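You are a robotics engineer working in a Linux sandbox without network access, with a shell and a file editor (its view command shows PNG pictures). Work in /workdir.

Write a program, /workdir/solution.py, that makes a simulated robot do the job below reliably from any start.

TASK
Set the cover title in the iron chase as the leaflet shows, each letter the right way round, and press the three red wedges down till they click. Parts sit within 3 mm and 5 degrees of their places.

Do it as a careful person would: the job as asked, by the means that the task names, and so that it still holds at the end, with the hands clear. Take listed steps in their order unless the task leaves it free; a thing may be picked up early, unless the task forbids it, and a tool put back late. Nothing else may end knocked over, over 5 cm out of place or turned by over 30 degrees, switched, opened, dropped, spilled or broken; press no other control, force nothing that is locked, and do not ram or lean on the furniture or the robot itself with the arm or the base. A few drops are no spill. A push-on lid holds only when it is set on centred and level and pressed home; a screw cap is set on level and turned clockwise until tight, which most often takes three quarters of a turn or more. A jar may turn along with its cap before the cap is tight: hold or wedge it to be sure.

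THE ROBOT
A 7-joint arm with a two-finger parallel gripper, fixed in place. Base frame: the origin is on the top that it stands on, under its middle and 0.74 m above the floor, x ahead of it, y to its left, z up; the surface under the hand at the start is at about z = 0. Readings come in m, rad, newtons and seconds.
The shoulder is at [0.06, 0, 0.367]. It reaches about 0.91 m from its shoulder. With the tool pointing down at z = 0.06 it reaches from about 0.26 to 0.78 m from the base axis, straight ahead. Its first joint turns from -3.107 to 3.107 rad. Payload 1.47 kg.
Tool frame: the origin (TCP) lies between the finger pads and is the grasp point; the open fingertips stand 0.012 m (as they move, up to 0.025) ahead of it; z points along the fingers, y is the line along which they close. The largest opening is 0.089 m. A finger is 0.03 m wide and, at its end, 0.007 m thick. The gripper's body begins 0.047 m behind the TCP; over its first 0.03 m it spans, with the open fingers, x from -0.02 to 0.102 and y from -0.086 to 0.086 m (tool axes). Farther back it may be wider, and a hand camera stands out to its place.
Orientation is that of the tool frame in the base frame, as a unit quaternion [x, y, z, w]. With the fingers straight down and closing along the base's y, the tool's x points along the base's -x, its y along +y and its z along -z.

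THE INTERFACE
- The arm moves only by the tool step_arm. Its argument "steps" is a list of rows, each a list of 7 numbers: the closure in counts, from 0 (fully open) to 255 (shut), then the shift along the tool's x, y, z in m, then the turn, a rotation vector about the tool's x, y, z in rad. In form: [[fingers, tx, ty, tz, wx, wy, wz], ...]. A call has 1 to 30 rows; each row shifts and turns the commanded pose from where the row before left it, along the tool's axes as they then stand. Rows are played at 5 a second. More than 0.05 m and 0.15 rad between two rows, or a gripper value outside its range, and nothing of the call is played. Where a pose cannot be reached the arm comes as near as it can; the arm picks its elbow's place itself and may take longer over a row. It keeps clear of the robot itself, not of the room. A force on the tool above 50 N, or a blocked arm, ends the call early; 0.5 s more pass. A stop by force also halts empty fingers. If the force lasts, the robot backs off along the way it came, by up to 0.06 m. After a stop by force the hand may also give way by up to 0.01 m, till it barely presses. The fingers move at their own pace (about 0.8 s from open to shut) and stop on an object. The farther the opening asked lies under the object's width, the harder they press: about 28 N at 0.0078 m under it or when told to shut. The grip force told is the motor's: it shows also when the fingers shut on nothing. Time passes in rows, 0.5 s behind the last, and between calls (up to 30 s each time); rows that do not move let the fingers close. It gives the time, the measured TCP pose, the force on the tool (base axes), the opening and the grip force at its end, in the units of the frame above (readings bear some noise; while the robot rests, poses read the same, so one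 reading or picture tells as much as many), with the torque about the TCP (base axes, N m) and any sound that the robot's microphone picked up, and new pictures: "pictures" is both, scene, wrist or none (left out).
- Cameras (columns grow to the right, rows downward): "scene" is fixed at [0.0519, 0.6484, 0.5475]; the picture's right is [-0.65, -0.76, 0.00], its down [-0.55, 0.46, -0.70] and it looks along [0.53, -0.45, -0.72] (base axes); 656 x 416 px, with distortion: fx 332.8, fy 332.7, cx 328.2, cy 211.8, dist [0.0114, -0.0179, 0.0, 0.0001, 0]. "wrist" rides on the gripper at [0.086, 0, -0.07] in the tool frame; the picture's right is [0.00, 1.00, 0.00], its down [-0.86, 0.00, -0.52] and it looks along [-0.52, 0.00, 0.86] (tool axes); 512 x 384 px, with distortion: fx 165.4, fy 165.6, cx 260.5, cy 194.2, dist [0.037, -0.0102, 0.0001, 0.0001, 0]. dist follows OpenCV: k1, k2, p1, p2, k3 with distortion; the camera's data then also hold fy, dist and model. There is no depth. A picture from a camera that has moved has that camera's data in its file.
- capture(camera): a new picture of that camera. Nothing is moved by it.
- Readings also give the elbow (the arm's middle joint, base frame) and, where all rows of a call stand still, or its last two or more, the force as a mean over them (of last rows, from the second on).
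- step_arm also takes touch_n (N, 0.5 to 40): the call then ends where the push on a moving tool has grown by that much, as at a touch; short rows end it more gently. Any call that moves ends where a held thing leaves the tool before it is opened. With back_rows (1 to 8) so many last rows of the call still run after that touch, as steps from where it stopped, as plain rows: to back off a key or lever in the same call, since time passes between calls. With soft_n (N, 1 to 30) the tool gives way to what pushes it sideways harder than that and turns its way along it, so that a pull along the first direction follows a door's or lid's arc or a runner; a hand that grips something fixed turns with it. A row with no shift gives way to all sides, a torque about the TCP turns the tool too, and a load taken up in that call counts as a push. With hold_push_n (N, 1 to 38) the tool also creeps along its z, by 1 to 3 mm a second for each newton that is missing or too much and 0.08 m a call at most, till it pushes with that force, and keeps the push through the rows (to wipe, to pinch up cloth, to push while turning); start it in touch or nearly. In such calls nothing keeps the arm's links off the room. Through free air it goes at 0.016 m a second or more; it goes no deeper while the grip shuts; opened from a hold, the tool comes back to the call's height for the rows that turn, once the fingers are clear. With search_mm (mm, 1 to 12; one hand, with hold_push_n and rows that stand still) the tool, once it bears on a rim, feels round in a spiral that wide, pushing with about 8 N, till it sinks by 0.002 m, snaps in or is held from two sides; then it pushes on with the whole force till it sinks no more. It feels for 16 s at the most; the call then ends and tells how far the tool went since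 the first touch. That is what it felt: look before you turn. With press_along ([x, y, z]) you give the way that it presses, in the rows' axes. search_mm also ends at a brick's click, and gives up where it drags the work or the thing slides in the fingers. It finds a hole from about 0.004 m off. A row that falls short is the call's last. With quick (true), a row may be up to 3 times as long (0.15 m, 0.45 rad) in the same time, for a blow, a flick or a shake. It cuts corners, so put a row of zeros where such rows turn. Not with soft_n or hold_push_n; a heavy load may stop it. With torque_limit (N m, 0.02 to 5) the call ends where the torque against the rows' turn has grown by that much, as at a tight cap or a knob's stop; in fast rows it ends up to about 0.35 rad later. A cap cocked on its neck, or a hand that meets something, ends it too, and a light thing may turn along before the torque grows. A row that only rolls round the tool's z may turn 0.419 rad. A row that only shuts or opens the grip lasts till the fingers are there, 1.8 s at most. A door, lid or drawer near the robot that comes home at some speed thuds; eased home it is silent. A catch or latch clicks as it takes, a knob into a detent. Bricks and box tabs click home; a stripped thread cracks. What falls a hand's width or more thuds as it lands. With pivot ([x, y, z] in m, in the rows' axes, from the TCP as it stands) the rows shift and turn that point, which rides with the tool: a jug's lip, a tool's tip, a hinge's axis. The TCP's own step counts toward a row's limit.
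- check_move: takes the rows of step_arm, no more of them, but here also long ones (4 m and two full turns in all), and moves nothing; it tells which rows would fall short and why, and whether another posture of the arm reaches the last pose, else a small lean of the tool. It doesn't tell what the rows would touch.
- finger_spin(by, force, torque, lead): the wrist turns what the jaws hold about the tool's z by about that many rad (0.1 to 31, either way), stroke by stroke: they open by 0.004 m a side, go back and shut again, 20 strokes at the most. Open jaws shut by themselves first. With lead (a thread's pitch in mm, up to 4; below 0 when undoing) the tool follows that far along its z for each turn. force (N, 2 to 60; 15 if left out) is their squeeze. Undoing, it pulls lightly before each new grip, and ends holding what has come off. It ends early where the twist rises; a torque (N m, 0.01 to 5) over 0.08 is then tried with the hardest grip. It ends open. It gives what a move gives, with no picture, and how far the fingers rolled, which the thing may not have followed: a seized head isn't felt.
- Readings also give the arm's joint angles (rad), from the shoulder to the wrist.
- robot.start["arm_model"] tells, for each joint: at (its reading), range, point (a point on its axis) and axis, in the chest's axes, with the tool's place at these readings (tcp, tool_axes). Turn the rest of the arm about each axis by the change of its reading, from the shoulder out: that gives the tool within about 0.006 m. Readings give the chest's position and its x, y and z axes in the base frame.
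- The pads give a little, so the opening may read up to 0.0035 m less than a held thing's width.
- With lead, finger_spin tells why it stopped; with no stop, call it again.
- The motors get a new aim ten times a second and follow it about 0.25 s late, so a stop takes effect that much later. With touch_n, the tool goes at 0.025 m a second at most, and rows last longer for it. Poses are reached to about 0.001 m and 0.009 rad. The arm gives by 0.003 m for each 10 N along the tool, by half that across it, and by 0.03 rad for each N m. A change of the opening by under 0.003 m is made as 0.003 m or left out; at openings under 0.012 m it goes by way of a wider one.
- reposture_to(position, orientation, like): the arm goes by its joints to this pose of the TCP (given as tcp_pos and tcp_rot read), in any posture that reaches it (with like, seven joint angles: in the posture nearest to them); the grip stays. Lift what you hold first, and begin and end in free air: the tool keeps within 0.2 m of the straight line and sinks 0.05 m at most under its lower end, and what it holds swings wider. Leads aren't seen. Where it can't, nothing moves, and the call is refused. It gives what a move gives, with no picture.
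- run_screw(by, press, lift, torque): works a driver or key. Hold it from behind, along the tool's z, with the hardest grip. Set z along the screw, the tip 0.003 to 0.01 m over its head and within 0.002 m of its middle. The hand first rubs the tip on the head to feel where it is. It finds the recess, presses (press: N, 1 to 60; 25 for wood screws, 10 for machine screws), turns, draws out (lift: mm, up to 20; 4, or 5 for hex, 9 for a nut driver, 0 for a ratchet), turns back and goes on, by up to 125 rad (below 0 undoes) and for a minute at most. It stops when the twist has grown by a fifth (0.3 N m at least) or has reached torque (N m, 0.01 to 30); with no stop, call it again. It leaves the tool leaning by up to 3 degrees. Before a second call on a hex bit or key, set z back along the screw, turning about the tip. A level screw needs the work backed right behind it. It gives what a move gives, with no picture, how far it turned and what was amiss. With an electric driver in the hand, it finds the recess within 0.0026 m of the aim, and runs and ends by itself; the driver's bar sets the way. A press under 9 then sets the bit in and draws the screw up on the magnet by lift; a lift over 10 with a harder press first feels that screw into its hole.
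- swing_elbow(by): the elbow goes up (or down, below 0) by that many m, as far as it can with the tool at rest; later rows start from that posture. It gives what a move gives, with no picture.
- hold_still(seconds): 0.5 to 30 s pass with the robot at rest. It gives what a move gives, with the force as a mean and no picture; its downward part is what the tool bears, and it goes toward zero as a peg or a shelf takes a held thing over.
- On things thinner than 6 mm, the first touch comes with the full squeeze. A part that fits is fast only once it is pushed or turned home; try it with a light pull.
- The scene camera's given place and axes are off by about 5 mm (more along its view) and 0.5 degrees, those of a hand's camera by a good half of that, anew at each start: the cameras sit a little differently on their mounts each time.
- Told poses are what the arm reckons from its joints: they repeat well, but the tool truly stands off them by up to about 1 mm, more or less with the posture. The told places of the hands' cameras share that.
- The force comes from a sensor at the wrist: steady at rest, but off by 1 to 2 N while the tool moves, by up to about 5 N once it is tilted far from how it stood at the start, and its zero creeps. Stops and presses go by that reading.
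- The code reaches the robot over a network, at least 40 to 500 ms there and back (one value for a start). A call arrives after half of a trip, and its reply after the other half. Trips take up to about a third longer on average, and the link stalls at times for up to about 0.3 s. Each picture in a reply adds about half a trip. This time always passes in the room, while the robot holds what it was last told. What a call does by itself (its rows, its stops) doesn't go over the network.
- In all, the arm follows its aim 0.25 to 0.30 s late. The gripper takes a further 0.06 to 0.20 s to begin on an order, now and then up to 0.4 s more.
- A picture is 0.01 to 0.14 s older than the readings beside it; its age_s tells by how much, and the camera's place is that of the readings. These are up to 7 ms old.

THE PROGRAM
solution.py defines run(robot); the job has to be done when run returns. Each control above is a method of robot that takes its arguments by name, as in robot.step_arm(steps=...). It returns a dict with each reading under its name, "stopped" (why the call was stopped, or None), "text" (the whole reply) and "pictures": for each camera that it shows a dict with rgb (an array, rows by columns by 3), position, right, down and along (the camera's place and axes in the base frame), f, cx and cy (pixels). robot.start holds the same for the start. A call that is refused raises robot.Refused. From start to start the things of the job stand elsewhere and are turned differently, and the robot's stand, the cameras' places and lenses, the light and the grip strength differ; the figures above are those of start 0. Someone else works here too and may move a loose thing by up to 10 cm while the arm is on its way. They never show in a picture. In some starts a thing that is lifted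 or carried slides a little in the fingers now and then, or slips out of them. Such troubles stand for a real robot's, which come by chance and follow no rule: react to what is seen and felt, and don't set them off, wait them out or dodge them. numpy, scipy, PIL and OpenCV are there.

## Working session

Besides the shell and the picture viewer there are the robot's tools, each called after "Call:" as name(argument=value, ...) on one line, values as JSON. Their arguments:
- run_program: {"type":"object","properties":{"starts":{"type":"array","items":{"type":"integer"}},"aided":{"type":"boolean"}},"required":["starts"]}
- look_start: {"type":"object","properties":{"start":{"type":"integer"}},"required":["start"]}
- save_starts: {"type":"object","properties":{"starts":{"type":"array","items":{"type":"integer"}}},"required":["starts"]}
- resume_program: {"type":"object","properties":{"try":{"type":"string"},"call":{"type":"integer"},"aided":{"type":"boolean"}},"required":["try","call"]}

Start 0 reads:
time_s: 0.0
tcp_pos: [0.4745, 0.2442, 0.2441]
tcp_rot: [0.002, 1.0, 0.0, 0.0]
contact_force: [0.0, 0.0, 0.0]
wrist_torque: [0.0, 0.0, 0.0]
opening: 0.0887
grip_force: 0.1
joint angles: [0.084, 0.154, 0.463, 2.124, -0.087, 0.881, -2.543]
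elbow: [0.1491, 0.0309, 0.6489]
chest position: [0.0001, -0.0, 0.3671]
chest axes: [[1.0, -0.0004, 0.0], [0.0004, 1.0, 0.0], [0.0, 0.0, 1.0]]
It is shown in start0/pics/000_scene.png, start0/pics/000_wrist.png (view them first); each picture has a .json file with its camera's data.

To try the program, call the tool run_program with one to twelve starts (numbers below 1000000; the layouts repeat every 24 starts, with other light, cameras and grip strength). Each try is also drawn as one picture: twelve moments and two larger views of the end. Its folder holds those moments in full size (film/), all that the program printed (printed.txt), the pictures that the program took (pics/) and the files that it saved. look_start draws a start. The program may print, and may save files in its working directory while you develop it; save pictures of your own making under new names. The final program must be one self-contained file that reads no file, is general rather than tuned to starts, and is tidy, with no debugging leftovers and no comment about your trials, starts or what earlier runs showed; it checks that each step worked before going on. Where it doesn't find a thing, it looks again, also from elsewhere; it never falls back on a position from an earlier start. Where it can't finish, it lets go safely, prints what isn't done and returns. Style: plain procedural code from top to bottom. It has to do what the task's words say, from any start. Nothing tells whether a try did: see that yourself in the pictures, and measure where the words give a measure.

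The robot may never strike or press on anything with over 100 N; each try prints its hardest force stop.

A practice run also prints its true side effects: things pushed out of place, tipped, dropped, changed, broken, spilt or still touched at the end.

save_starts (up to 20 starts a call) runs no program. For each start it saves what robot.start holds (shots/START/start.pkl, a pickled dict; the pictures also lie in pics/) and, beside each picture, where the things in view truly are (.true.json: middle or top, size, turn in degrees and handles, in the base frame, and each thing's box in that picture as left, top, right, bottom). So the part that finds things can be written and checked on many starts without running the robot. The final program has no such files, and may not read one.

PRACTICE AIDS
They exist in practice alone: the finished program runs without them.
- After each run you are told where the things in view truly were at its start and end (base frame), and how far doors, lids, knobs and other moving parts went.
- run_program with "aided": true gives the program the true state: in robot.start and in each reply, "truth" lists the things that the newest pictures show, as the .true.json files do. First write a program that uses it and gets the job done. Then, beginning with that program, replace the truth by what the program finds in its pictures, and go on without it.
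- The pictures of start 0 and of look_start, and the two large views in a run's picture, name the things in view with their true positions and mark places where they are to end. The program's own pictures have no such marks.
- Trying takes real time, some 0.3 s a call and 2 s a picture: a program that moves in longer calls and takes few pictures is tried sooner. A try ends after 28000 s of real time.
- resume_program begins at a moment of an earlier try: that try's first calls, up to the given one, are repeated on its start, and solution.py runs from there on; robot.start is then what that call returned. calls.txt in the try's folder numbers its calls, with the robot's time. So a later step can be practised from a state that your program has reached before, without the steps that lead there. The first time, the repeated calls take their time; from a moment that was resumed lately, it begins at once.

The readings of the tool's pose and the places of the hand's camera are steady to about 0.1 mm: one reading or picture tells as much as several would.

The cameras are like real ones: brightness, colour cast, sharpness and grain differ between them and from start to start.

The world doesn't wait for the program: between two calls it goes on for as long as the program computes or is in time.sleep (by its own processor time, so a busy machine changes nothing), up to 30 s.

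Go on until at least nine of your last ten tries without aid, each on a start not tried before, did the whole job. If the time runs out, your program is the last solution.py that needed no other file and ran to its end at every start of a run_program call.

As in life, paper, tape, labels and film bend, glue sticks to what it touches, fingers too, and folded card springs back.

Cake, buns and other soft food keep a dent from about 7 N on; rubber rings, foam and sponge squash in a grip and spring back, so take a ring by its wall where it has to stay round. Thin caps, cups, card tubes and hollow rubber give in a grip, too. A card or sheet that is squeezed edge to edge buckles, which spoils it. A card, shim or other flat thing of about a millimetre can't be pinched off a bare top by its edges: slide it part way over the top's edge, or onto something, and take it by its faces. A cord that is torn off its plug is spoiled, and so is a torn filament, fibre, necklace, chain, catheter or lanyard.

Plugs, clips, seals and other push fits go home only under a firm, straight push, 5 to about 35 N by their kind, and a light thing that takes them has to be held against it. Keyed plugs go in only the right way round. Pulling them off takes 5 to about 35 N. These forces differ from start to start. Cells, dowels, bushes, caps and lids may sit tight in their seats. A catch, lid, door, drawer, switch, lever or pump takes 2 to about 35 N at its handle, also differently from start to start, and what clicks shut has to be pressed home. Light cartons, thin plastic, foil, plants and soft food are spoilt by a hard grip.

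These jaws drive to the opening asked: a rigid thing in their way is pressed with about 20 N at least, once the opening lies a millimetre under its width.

```bash
cd /workdir; ls -laR . | head -50; cat start0/pics/*.json; nproc; python3 -c "import cv2,scipy,numpy;print(cv2.__version__,scipy.__version__,numpy.__version__)"
```

```text
.:
total 16
drwxr-xr-x  4 agent agent 4096 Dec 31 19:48 .
drwxr-xr-x 22 root  root  4096 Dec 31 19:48 ..
drwxr-xr-x  2 agent agent 4096 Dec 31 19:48 pics
drwxr-xr-x  3 agent agent 4096 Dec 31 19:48 start0

./pics:
total 8
drwxr-xr-x 2 agent agent 4096 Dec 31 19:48 .
drwxr-xr-x 4 agent agent 4096 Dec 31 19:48 ..

./start0:
total 12
drwxr-xr-x 3 agent agent 4096 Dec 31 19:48 .
drwxr-xr-x 4 agent agent 4096 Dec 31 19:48 ..
drwxr-xr-x 2 agent agent 4096 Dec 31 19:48 pics

./start0/pics:
total 692
drwxr-xr-x 2 agent agent   4096 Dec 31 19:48 .
drwxr-xr-x 3 agent agent   4096 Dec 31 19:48 ..
-rw-r--r-- 1 agent agent    273 Jan  1  1970 000_scene.json
-rw-r--r-- 1 agent agent 418683 Jan  1  1970 000_scene.png
-rw-r--r-- 1 agent agent    273 Jan  1  1970 000_wrist.json
-rw-r--r-- 1 agent agent 266588 Jan  1  1970 000_wrist.png
{"position": [0.0519, 0.6484, 0.5475], "right": [-0.647, -0.7625, 0.0], "down": [-0.5473, 0.4644, -0.6963], "along": [0.5309, -0.4505, -0.7178], "f": 332.8, "cx": 328.2, "cy": 211.8, "fy": 332.7, "dist": [0.0114, -0.0179, 0.0, 0.0001, 0], "model": "radial", "age_s": 0.029}{"position": [0.3881, 0.2448, 0.3135], "right": [0.0035, 1.0, 0.0005], "down": [0.8564, -0.0032, 0.5163], "along": [0.5163, -0.0014, -0.8564], "f": 165.4, "cx": 260.5, "cy": 194.2, "fy": 165.6, "dist": [0.037, -0.0102, 0.0001, 0.0001, 0], "model": "radial", "age_s": 0.032}2
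4.12.0 1.16.1 2.3.5
```

View /workdir/start0/pics/000_scene.png

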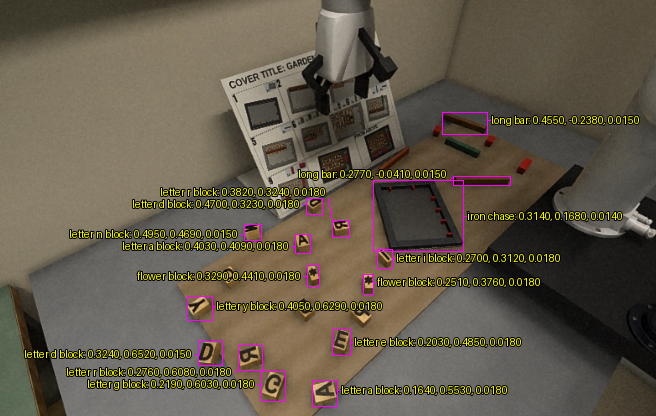

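View /workdir/start0/pics/000_wrist.png

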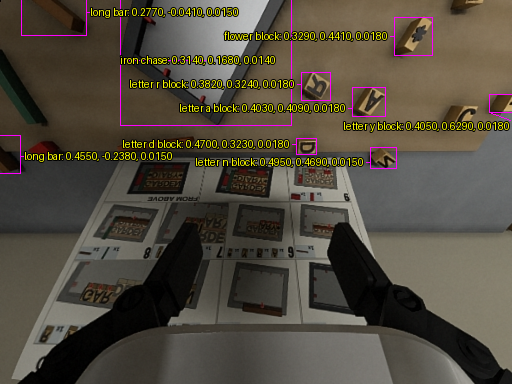

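Call:
save_starts(starts=[0,1,2,3,4,5,6,7,8,9,10,11])

```text
shots/0: start.pkl, pics/000_scene.true.json, pics/000_wrist.true.json
shots/1: start.pkl, pics/000_scene.true.json, pics/000_wrist.true.json
shots/2: start.pkl, pics/000_scene.true.json, pics/000_wrist.true.json
shots/3: start.pkl, pics/000_scene.true.json, pics/000_wrist.true.json
shots/4: start.pkl, pics/000_scene.true.json, pics/000_wrist.true.json
shots/5: start.pkl, pics/000_scene.true.json, pics/000_wrist.true.json
shots/6: start.pkl, pics/000_scene.true.json, pics/000_wrist.true.json
shots/7: start.pkl, pics/000_scene.true.json, pics/000_wrist.true.json
shots/8: start.pkl, pics/000_scene.true.json, pics/000_wrist.true.json
shots/9: start.pkl, pics/000_scene.true.json, pics/000_wrist.true.json
shots/10: start.pkl, pics/000_scene.true.json, pics/000_wrist.true.json
shots/11: start.pkl, pics/000_scene.true.json, pics/000_wrist.true.json
```

Call:
look_start(start=1)

```text
time_s: 0.0
tcp_pos: [0.4351, 0.1513, 0.303]
tcp_rot: [0.002, 1.0, 0.001, 0.0]
contact_force: [0.0, 0.0, 0.0]
wrist_torque: [0.0, 0.0, 0.0]
opening: 0.0889
grip_force: 0.0
joint angles: [1.297, -0.295, -0.859, 2.309, -0.257, 1.044, -2.546]
elbow: [0.0839, -0.061, 0.6568]
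chest position: [-0.0001, -0.0002, 0.3669]
chest axes: [[1.0, 0.0, 0.0], [0.0, 1.0, 0.0], [0.0, 0.0, 1.0]]
pictures: runs/002_start1/pics/000_scene.png, runs/002_start1/pics/000_wrist.png
```

```bash
cd /workdir; cat shots/0/pics/000_scene.true.json; echo; cat shots/0/pics/000_wrist.true.json; echo; ls -R shots/0 runs; python3 -c "
import pickle
d=pickle.load(open('shots/0/start.pkl','rb'))
for k,v in d.items():
    if k!='pictures': print(k,v)
    else:
        for c,p in v.items(): print(c,{a:(b if a!='rgb' else b.shape) for a,b in p.items()})
"
```

```text
{"time_s": 0.0, "things": [{"name": "iron chase", "centre": [0.314, 0.168, 0.014], "size": [0.194, 0.147, 0.015], "yaw": -36.0, "tilt": 0, "foot_top_z": [0.006, 0.021], "box": [373, 180, 463, 251]}, {"name": "letter n block", "centre": [0.495, 0.469, 0.015], "size": [0.02, 0.03, 0.023], "yaw": 149.0, "tilt": 16, "foot_top_z": [0.0, 0.031], "box": [244, 224, 261, 240]}, {"name": "letter e block", "centre": [0.203, 0.485, 0.018], "size": [0.02, 0.03, 0.023], "yaw": 32.0, "tilt": 0, "foot_top_z": [0.006, 0.029], "box": [332, 329, 350, 355]}, {"name": "letter d block", "centre": [0.47, 0.323, 0.018], "size": [0.021, 0.03, 0.023], "yaw": -178.0, "tilt": 0, "foot_top_z": [0.006, 0.029], "box": [306, 198, 322, 214]}, {"name": "letter r block", "centre": [0.382, 0.324, 0.018], "size": [0.022, 0.03, 0.023], "yaw": -26.0, "tilt": 0, "foot_top_z": [0.006, 0.029], "box": [332, 220, 349, 237]}, {"name": "letter a block", "centre": [0.403, 0.409, 0.018], "size": [0.023, 0.03, 0.023], "yaw": -113.0, "tilt": 0, "foot_top_z": [0.006, 0.029], "box": [295, 234, 310, 253]}, {"name": "letter g block", "centre": [0.219, 0.603, 0.018], "size": [0.022, 0.03, 0.023], "yaw": 32.0, "tilt": 0, "foot_top_z": [0.006, 0.029], "box": [261, 371,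 285, 401]}, {"name": "flower block", "centre": [0.329, 0.441, 0.018], "size": [0.014, 0.03, 0.023], "yaw": 68.0, "tilt": 0, "foot_top_z": [0.006, 0.029], "box": [307, 265, 319, 286]}, {"name": "letter y block", "centre": [0.405, 0.629, 0.018], "size": [0.022, 0.03, 0.023], "yaw": 2.0, "tilt": 0, "foot_top_z": [0.006, 0.029], "box": [187, 296, 212, 320]}, {"name": "letter r block", "centre": [0.276, 0.608, 0.018], "size": [0.022, 0.03, 0.023], "yaw": -20.0, "tilt": 0, "foot_top_z": [0.006, 0.029], "box": [238, 345, 262, 370]}, {"name": "letter a block", "centre": [0.164, 0.553, 0.018], "size": [0.023, 0.03, 0.023], "yaw": -27.0, "tilt": 0, "foot_top_z": [0.006, 0.029], "box": [312, 380, 337, 406]}, {"name": "letter i block", "centre": [0.27, 0.312, 0.018], "size": [0.012, 0.03, 0.023], "yaw": -99.0, "tilt": 0, "foot_top_z": [0.006, 0.029], "box": [377, 249, 392, 268]}, {"name": "letter d block", "centre": [0.324, 0.652, 0.015], "size": [0.021, 0.03, 0.023], "yaw": 41.0, "tilt": 13, "foot_top_z": [0.0, 0.031], "box": [198, 341, 222, 365]}, {"name": "flower block", "centre": [0.251, 0.376, 0.018], "size": [0.014, 0.03, 0.023], "yaw": -128.0, "tilt": 0, "foot_top_z": [0.006, 0.029], "box": [363, 274, 373, 294]}, {"name": "long bar", "centre": [0.455, -0.238, 0.015], "size": [0.129, 0.015, 0.018], "yaw": -170.0, "tilt": 0, "foot_top_z": [0.006, 0.024], "box": [442, 112, 487, 134]}, {"name": "long bar", "centre": [0.277, -0.041, 0.015], "size": [0.129, 0.015, 0.018], "yaw": 50.0, "tilt": 0, "foot_top_z": [0.006, 0.024], "box": [453, 176, 510, 185]}]}
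{"time_s": 0.0, "things": [{"name": "iron chase", "centre": [0.314, 0.168, 0.014], "size": [0.194, 0.147, 0.015], "yaw": -36.0, "tilt": 0, "foot_top_z": [0.006, 0.021], "box": [120, -10, 291, 125]}, {"name": "letter n block", "centre": [0.495, 0.469, 0.015], "size": [0.02, 0.03, 0.023], "yaw": 149.0, "tilt": 16, "foot_top_z": [0.0, 0.031], "box": [370, 147, 396, 168]}, {"name": "letter e block", "centre": [0.203, 0.485, 0.018], "size": [0.02, 0.03, 0.023], "yaw": 32.0, "tilt": 0, "foot_top_z": [0.006, 0.029]}, {"name": "letter d block", "centre": [0.47, 0.323, 0.018], "size": [0.021, 0.03, 0.023], "yaw": -178.0, "tilt": 0, "foot_top_z": [0.006, 0.029], "box": [296, 138, 316, 154]}, {"name": "letter r block", "centre": [0.382, 0.324, 0.018], "size": [0.022, 0.03, 0.023], "yaw": -26.0, "tilt": 0, "foot_top_z": [0.006, 0.029], "box": [301, 72, 330, 100]}, {"name": "letter a block", "centre": [0.403, 0.409, 0.018], "size": [0.023, 0.03, 0.023], "yaw": -113.0, "tilt": 0, "foot_top_z": [0.006, 0.029], "box": [352, 87, 385, 116]}, {"name": "letter g block", "centre": [0.219, 0.603, 0.018], "size": [0.022, 0.03, 0.023], "yaw": 32.0, "tilt": 0, "foot_top_z": [0.006, 0.029]}, {"name": "flower block", "centre": [0.329, 0.441, 0.018], "size": [0.014, 0.03, 0.023], "yaw": 68.0, "tilt": 0, "foot_top_z": [0.006, 0.029], "box": [394, 17, 432, 55]}, {"name": "letter y block", "centre": [0.405, 0.629, 0.018], "size": [0.022, 0.03, 0.023], "yaw": 2.0, "tilt": 0, "foot_top_z": [0.006, 0.029], "box": [489, 94, 531, 112]}, {"name": "letter r block", "centre": [0.276, 0.608, 0.018], "size": [0.022, 0.03, 0.023], "yaw": -20.0, "tilt": 0, "foot_top_z": [0.006, 0.029]}, {"name": "letter a block", "centre": [0.164, 0.553, 0.018], "size": [0.023, 0.03, 0.023], "yaw": -27.0, "tilt": 0, "foot_top_z":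 [0.006, 0.029]}, {"name": "letter i block", "centre": [0.27, 0.312, 0.018], "size": [0.012, 0.03, 0.023], "yaw": -99.0, "tilt": 0, "foot_top_z": [0.006, 0.029]}, {"name": "letter d block", "centre": [0.324, 0.652, 0.015], "size": [0.021, 0.03, 0.023], "yaw": 41.0, "tilt": 13, "foot_top_z": [0.0, 0.031]}, {"name": "flower block", "centre": [0.251, 0.376, 0.018], "size": [0.014, 0.03, 0.023], "yaw": -128.0, "tilt": 0, "foot_top_z": [0.006, 0.029]}, {"name": "long bar", "centre": [0.455, -0.238, 0.015], "size": [0.129, 0.015, 0.018], "yaw": -170.0, "tilt": 0, "foot_top_z": [0.006, 0.024], "box": [-11, 135, 20, 173]}, {"name": "long bar", "centre": [0.277, -0.041, 0.015], "size": [0.129, 0.015, 0.018], "yaw": 50.0, "tilt": 0, "foot_top_z": [0.006, 0.024], "box": [21, -10, 86, 35]}]}
runs:
002_start1

runs/002_start1:
pics

runs/002_start1/pics:
000_scene.json
000_scene.png
000_wrist.json
000_wrist.png

shots/0:
pics
start.pkl

shots/0/pics:
000_scene.json
000_scene.png
000_scene.true.json
000_wrist.json
000_wrist.png
000_wrist.true.json
stopped None
text time_s: 0.0
tcp_pos: [0.4745, 0.2442, 0.2441]
tcp_rot: [0.002, 1.0, 0.0, 0.0]
contact_force: [0.0, 0.0, 0.0]
wrist_torque: [0.0, 0.0, 0.0]
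opening: 0.0887
grip_force: 0.1
joint angles: [0.084, 0.154, 0.463, 2.124, -0.087, 0.881, -2.543]
elbow: [0.1491, 0.0309, 0.6489]
chest position: [0.0001, -0.0, 0.3671]
chest axes: [[1.0, -0.0004, 0.0], [0.0004, 1.0, 0.0], [0.0, 0.0, 1.0]]
time_s 0.0
tcp_pos [0.4745, 0.2442, 0.2441]
tcp_rot [0.002, 1.0, 0.0, 0.0]
contact_force [0.0, 0.0, 0.0]
wrist_torque [0.0, 0.0, 0.0]
opening 0.0887
grip_force 0.1
joint angles [0.084, 0.154, 0.463, 2.124, -0.087, 0.881, -2.543]
elbow [0.1491, 0.0309, 0.6489]
chest position [0.0001, -0.0, 0.3671]
chest axes [[1.0, -0.0004, 0.0], [0.0004, 1.0, 0.0], [0.0, 0.0, 1.0]]
scene {'position': array([0.0519, 0.6484, 0.5475]), 'right': array([-0.647 , -0.7625,  0.    ]), 'down': array([-0.5473,  0.4644, -0.6963]), 'along': array([ 0.5309, -0.4505, -0.7178]), 'f': 332.8, 'cx': 328.2, 'cy': 211.8, 'fy': 332.7, 'dist': array([ 0.0114, -0.0179,  0.    ,  0.0001,  0.    ]), 'model': 'radial', 'age_s': 0.029, 'rgb': (416, 656, 3)}
wrist {'position': array([0.3881, 0.2448, 0.3135]), 'right': array([3.5e-03, 1.0e+00, 5.0e-04]), 'down': array([ 0.8564, -0.0032,  0.5163]), 'along': array([ 0.5163, -0.0014, -0.8564]), 'f': 165.4, 'cx': 260.5, 'cy': 194.2, 'fy': 165.6, 'dist': array([ 0.037 , -0.0102,  0.0001,  0.0001,  0.    ]), 'model': 'radial', 'age_s': 0.032, 'rgb': (384, 512, 3)}
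arm_model {'at': [0.0836, 0.15324, 0.46199, 2.12476, -0.08727, 0.88157, -2.54225], 'range': [[-3.05433, 3.05433], [-2.02458, 2.05949], [-3.05433, 3.05433], [-0.05236, 3.15905], [-3.05433, 3.05433], [-1.65806, 3.10669], [-3.05433, 3.05433]], 'point': [[0.06, 0.0, 0.0], [0.06, 0.0, 0.0], [0.1046, 0.0037, 0.2896], [0.1489, 0.0309, 0.2824], [0.4119, 0.2015, 0.1241], [0.4119, 0.2015, 0.1241], [0.4747, 0.2443, 0.0271]], 'axis': [[0.0, 0.0, 1.0], [-0.0836, 0.9965, 0.0], [0.1522, 0.0128, 0.9883], [-0.5138, 0.8552, 0.0681], [0.6379, 0.4339, -0.6362], [-0.5619, 0.8272, 0.0008], [-0.0007, 0.0005, -1.0]], 'slides': [False, False, False, False, False, False, False], 'tcp': [0.4745, 0.2444, -0.1227], 'tool_axes': [[-1.0, 0.0026, 0.0007], [0.0026, 1.0, 0.0005], [-0.0007, 0.0005, -1.0]]}
```

View /workdir/runs/002_start1/pics/000_scene.png

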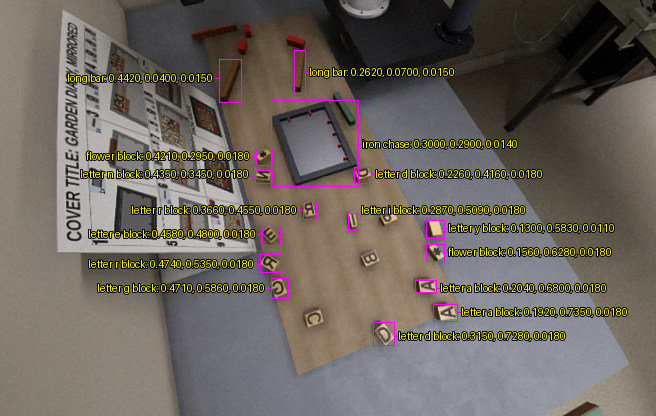

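View /workdir/runs/002_start1/pics/000_wrist.png

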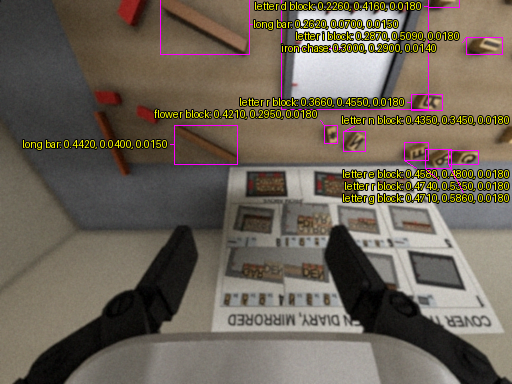

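Call:
save_starts(starts=[12,13,14,15,16,17,18,19,20,21,22,23])

```text
shots/12: start.pkl, pics/000_scene.true.json, pics/000_wrist.true.json
shots/13: start.pkl, pics/000_scene.true.json, pics/000_wrist.true.json
shots/14: start.pkl, pics/000_scene.true.json, pics/000_wrist.true.json
shots/15: start.pkl, pics/000_scene.true.json, pics/000_wrist.true.json
shots/16: start.pkl, pics/000_scene.true.json, pics/000_wrist.true.json
shots/17: start.pkl, pics/000_scene.true.json, pics/000_wrist.true.json
shots/18: start.pkl, pics/000_scene.true.json, pics/000_wrist.true.json
shots/19: start.pkl, pics/000_scene.true.json, pics/000_wrist.true.json
shots/20: start.pkl, pics/000_scene.true.json, pics/000_wrist.true.json
shots/21: start.pkl, pics/000_scene.true.json, pics/000_wrist.true.json
shots/22: start.pkl, pics/000_scene.true.json, pics/000_wrist.true.json
shots/23: start.pkl, pics/000_scene.true.json, pics/000_wrist.true.json
```

```bash
cd /workdir; mkdir -p dev tmp; cat > dev/mont.py <<'E'
import pickle,cv2,numpy as np,sys
for g in range(4):
    ims=[]
    for s in range(g*6,g*6+6):
        d=pickle.load(open(f'shots/{s}/start.pkl','rb'))
        im=d['pictures']['scene']['rgb'][:,:,::-1].copy()
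        cv2.putText(im,str(s),(5,25),0,0.9,(0,255,255),2)
        ims.append(cv2.resize(im,(656,416)))
    cv2.imwrite(f'tmp/m{g}.png',np.vstack([np.hstack(ims[i:i+2]) for i in (0,2,4)]))
E
python3 dev/mont.py
python3 - <<'E'
import json,pickle,numpy as np
for s in range(24):
    d=pickle.load(open(f'shots/{s}/start.pkl','rb'))
    T={}
    t=json.load(open(f'shots/{s}/pics/000_scene.true.json'))['things']
    ch=[x for x in t if x['name']=='iron chase']
    print(s,d['tcp_pos'],d['pictures']['scene']['position'],d['pictures']['scene']['rgb'].shape,d['pictures']['wrist']['rgb'].shape,d['pictures']['wrist']['f'],len(t),[(c['centre'],c['yaw'],c['size']) for c in ch])
    print('     ',[(x['name'],x['tilt'],x['centre']) for x in t if x['tilt']>0 or abs(x['foot_top_z'][0]-0.006)>0.001])
E
```

```text
0 [0.4745, 0.2442, 0.2441] [0.0519 0.6484 0.5475] (416, 656, 3) (384, 512, 3) 165.4 16 [([0.314, 0.168, 0.014], -36.0, [0.194, 0.147, 0.015])]
      [('letter n block', 16, [0.495, 0.469, 0.015]), ('letter d block', 13, [0.324, 0.652, 0.015])]
1 [0.4351, 0.1513, 0.303] [0.3996 0.6489 0.5467] (416, 656, 3) (384, 512, 3) 165.4 16 [([0.3, 0.29, 0.014], -90.0, [0.194, 0.147, 0.015])]
      [('letter y block', 90, [0.13, 0.583, 0.011])]
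2 [0.4348, 0.1321, 0.3392] [0.0523 0.6489 0.5476] (416, 656, 3) (384, 512, 3) 165.4 16 [([0.29, 0.206, 0.014], -91.0, [0.194, 0.147, 0.015])]
      [('long bar', 5, [0.474, -0.073, 0.015])]
3 [0.3461, 0.3854, 0.252] [0.0496 0.6488 0.7067] (416, 656, 3) (384, 512, 3) 165.4 16 [([0.286, 0.302, 0.014], -89.0, [0.194, 0.147, 0.015])]
      [('letter e block', 14, [0.479, 0.562, 0.015])]
4 [0.1324, 0.3909, 0.3294] [0.399  0.4997 0.7066] (416, 656, 3) (384, 512, 3) 165.4 16 [([0.3, 0.24, 0.014], -90.0, [0.194, 0.147, 0.015])]
      [('letter r block', 18, [0.173, 0.697, 0.016]), ('letter g block', 16, [0.147, 0.528, 0.016]), ('flower block', 90, [0.389, 0.712, 0.007]), ('letter a block', 17, [0.148, 0.349, 0.016]), ('long bar', 5, [0.491, -0.017, 0.015])]
5 [0.2338, 0.3072, 0.2918] [0.399  0.4993 0.5467] (416, 656, 3) (384, 512, 3) 165.4 16 [([0.295, 0.296, 0.014], -90.0, [0.194, 0.147, 0.015])]
      [('flower block', 90, [0.497, 0.621, 0.007])]
6 [0.4624, -0.0225, 0.2881] [0.0522 0.4994 0.5474] (416, 656, 3) (384, 512, 3) 165.4 16 [([0.319, 0.18, 0.014], -3.0, [0.194, 0.147, 0.015])]
      []
7 [0.3623, 0.3513, 0.2568] [0.0516 0.4993 0.547 ] (416, 656, 3) (384, 512, 3) 165.4 16 [([0.289, 0.224, 0.014], 8.0, [0.194, 0.147, 0.015])]
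      []
8 [0.34, 0.4022, 0.299] [0.0511 0.4996 0.7067] (416, 656, 3) (384, 512, 3) 165.4 16 [([0.3, 0.29, 0.014], -90.0, [0.194, 0.147, 0.015])]
      []
9 [0.1475, 0.3991, 0.3452] [0.3994 0.4994 0.5466] (416, 656, 3) (384, 512, 3) 165.4 16 [([0.296, 0.266, 0.014], -90.0, [0.194, 0.147, 0.015])]
      [('letter a block', 90, [0.233, 0.742, 0.012])]
10 [0.461, 0.0434, 0.2705] [0.0501 0.4988 0.7067] (416, 656, 3) (384, 512, 3) 165.4 16 [([0.291, 0.257, 0.014], -90.0, [0.194, 0.147, 0.015])]
      []
11 [0.1091, 0.4306, 0.3373] [0.2202 0.4989 0.7066] (416, 656, 3) (384, 512, 3) 165.4 16 [([0.291, 0.205, 0.014], -91.0, [0.194, 0.147, 0.015])]
      [('letter g block', 22, [0.146, 0.458, 0.017]), ('flower block', 17, [0.489, 0.425, 0.016])]
12 [0.145, 0.453, 0.2488] [0.3997 0.4995 0.5465] (416, 656, 3) (384, 512, 3) 165.4 16 [([0.326, 0.225, 0.014], -87.0, [0.194, 0.147, 0.015])]
      [('letter a block', 14, [0.145, 0.454, 0.015])]
13 [-0.0038, 0.4854, 0.3399] [0.2206 0.6488 0.7068] (416, 656, 3) (384, 512, 3) 165.4 16 [([0.325, 0.247, 0.014], -162.0, [0.194, 0.147, 0.015])]
      [('letter r block', 90, [0.129, 0.643, 0.011]), ('letter d block', 13, [0.143, 0.363, 0.015])]
14 [0.3197, 0.3624, 0.2664] [0.0515 0.6488 0.5471] (416, 656, 3) (384, 512, 3) 165.4 16 [([0.288, 0.299, 0.014], -4.0, [0.194, 0.147, 0.015])]
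      [('letter d block', 13, [0.144, 0.384, 0.015])]
15 [0.3978, 0.023, 0.3528] [0.051  0.6481 0.7073] (416, 656, 3) (384, 512, 3) 165.4 16 [([0.3, 0.19, 0.014], -90.0, [0.194, 0.147, 0.015])]
      [('letter g block', 90, [0.132, 0.519, 0.011]), ('letter r block', 14, [0.144, 0.434, 0.015]), ('letter d block', 16, [0.147, 0.588, 0.016]), ('long bar', 90, [0.426, -0.278, 0.008]), ('long bar', 0, [0.145, 0.249, 0.009])]
16 [0.4595, 0.0521, 0.2636] [0.0496 0.6473 0.5478] (416, 656, 3) (384, 512, 3) 165.4 16 [([0.383, 0.057, 0.014], -87.0, [0.194, 0.147, 0.015])]
      [('letter y block', 0, [0.223, 0.489, 0.012]), ('flower block', 90, [0.19, -0.001, 0.007])]
17 [0.3235, -0.2776, 0.3038] [0.4015 0.4982 0.7073] (416, 656, 3) (384, 512, 3) 165.4 16 [([0.378, 0.083, 0.014], -35.0, [0.194, 0.147, 0.015])]
      [('letter a block', 18, [0.608, 0.402, 0.017]), ('letter i block', 90, [0.764, 0.062, 0.006]), ('flower block', 20, [0.723, 0.039, 0.016]), ('long bar', 90, [0.304, -0.381, 0.008])]
18 [0.5173, -0.1338, 0.2588] [0.4022 0.6486 0.7075] (416, 656, 3) (384, 512, 3) 165.4 16 [([0.37, -0.073, 0.014], 133.0, [0.194, 0.147, 0.015])]
      [('letter r block', 90, [0.725, 0.344, 0.011]), ('letter g block', 13, [0.669, 0.39, 0.015])]
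19 [0.19, -0.4877, 0.3233] [0.4    0.4968 0.5486] (416, 656, 3) (384, 512, 3) 165.4 16 [([0.34, -0.3, 0.014], -180.0, [0.194, 0.147, 0.015])]
      [('letter d block', 16, [0.66, -0.147, 0.016])]
20 [0.4353, 0.1095, 0.3148] [0.0517 0.499  0.7071] (416, 656, 3) (384, 512, 3) 165.4 16 [([0.3, 0.29, 0.014], -90.0, [0.194, 0.147, 0.015])]
      [('letter a block', 13, [0.145, 0.438, 0.015]), ('letter d block', 0, [0.139, 0.526, 0.012])]
21 [0.4303, -0.1936, 0.3228] [ 0.2193 -0.4976  0.5475] (416, 656, 3) (384, 512, 3) 165.4 16 [([0.368, -0.04, 0.014], -136.0, [0.194, 0.147, 0.015])]
      [('letter r block', 26, [0.466, 0.27, 0.015]), ('long bar', 6, [0.257, -0.421, 0.014])]
22 [0.4776, 0.2383, 0.2512] [0.0513 0.4988 0.5469] (416, 656, 3) (384, 512, 3) 165.4 16 [([0.239, 0.342, 0.014], -11.0, [0.194, 0.147, 0.015])]
      [('letter y block', 20, [0.149, 0.561, 0.016]), ('letter i block', 90, [0.135, 0.613, 0.006])]
23 [0.3176, 0.3651, 0.304] [0.0517 0.4997 0.5469] (416, 656, 3) (384, 512, 3) 165.4 16 [([0.3, 0.34, 0.014], -90.0, [0.194, 0.147, 0.015])]
      [('letter i block', 17, [0.146, 0.752, 0.015]), ('long bar', 5, [0.149, 0.351, 0.015])]
```

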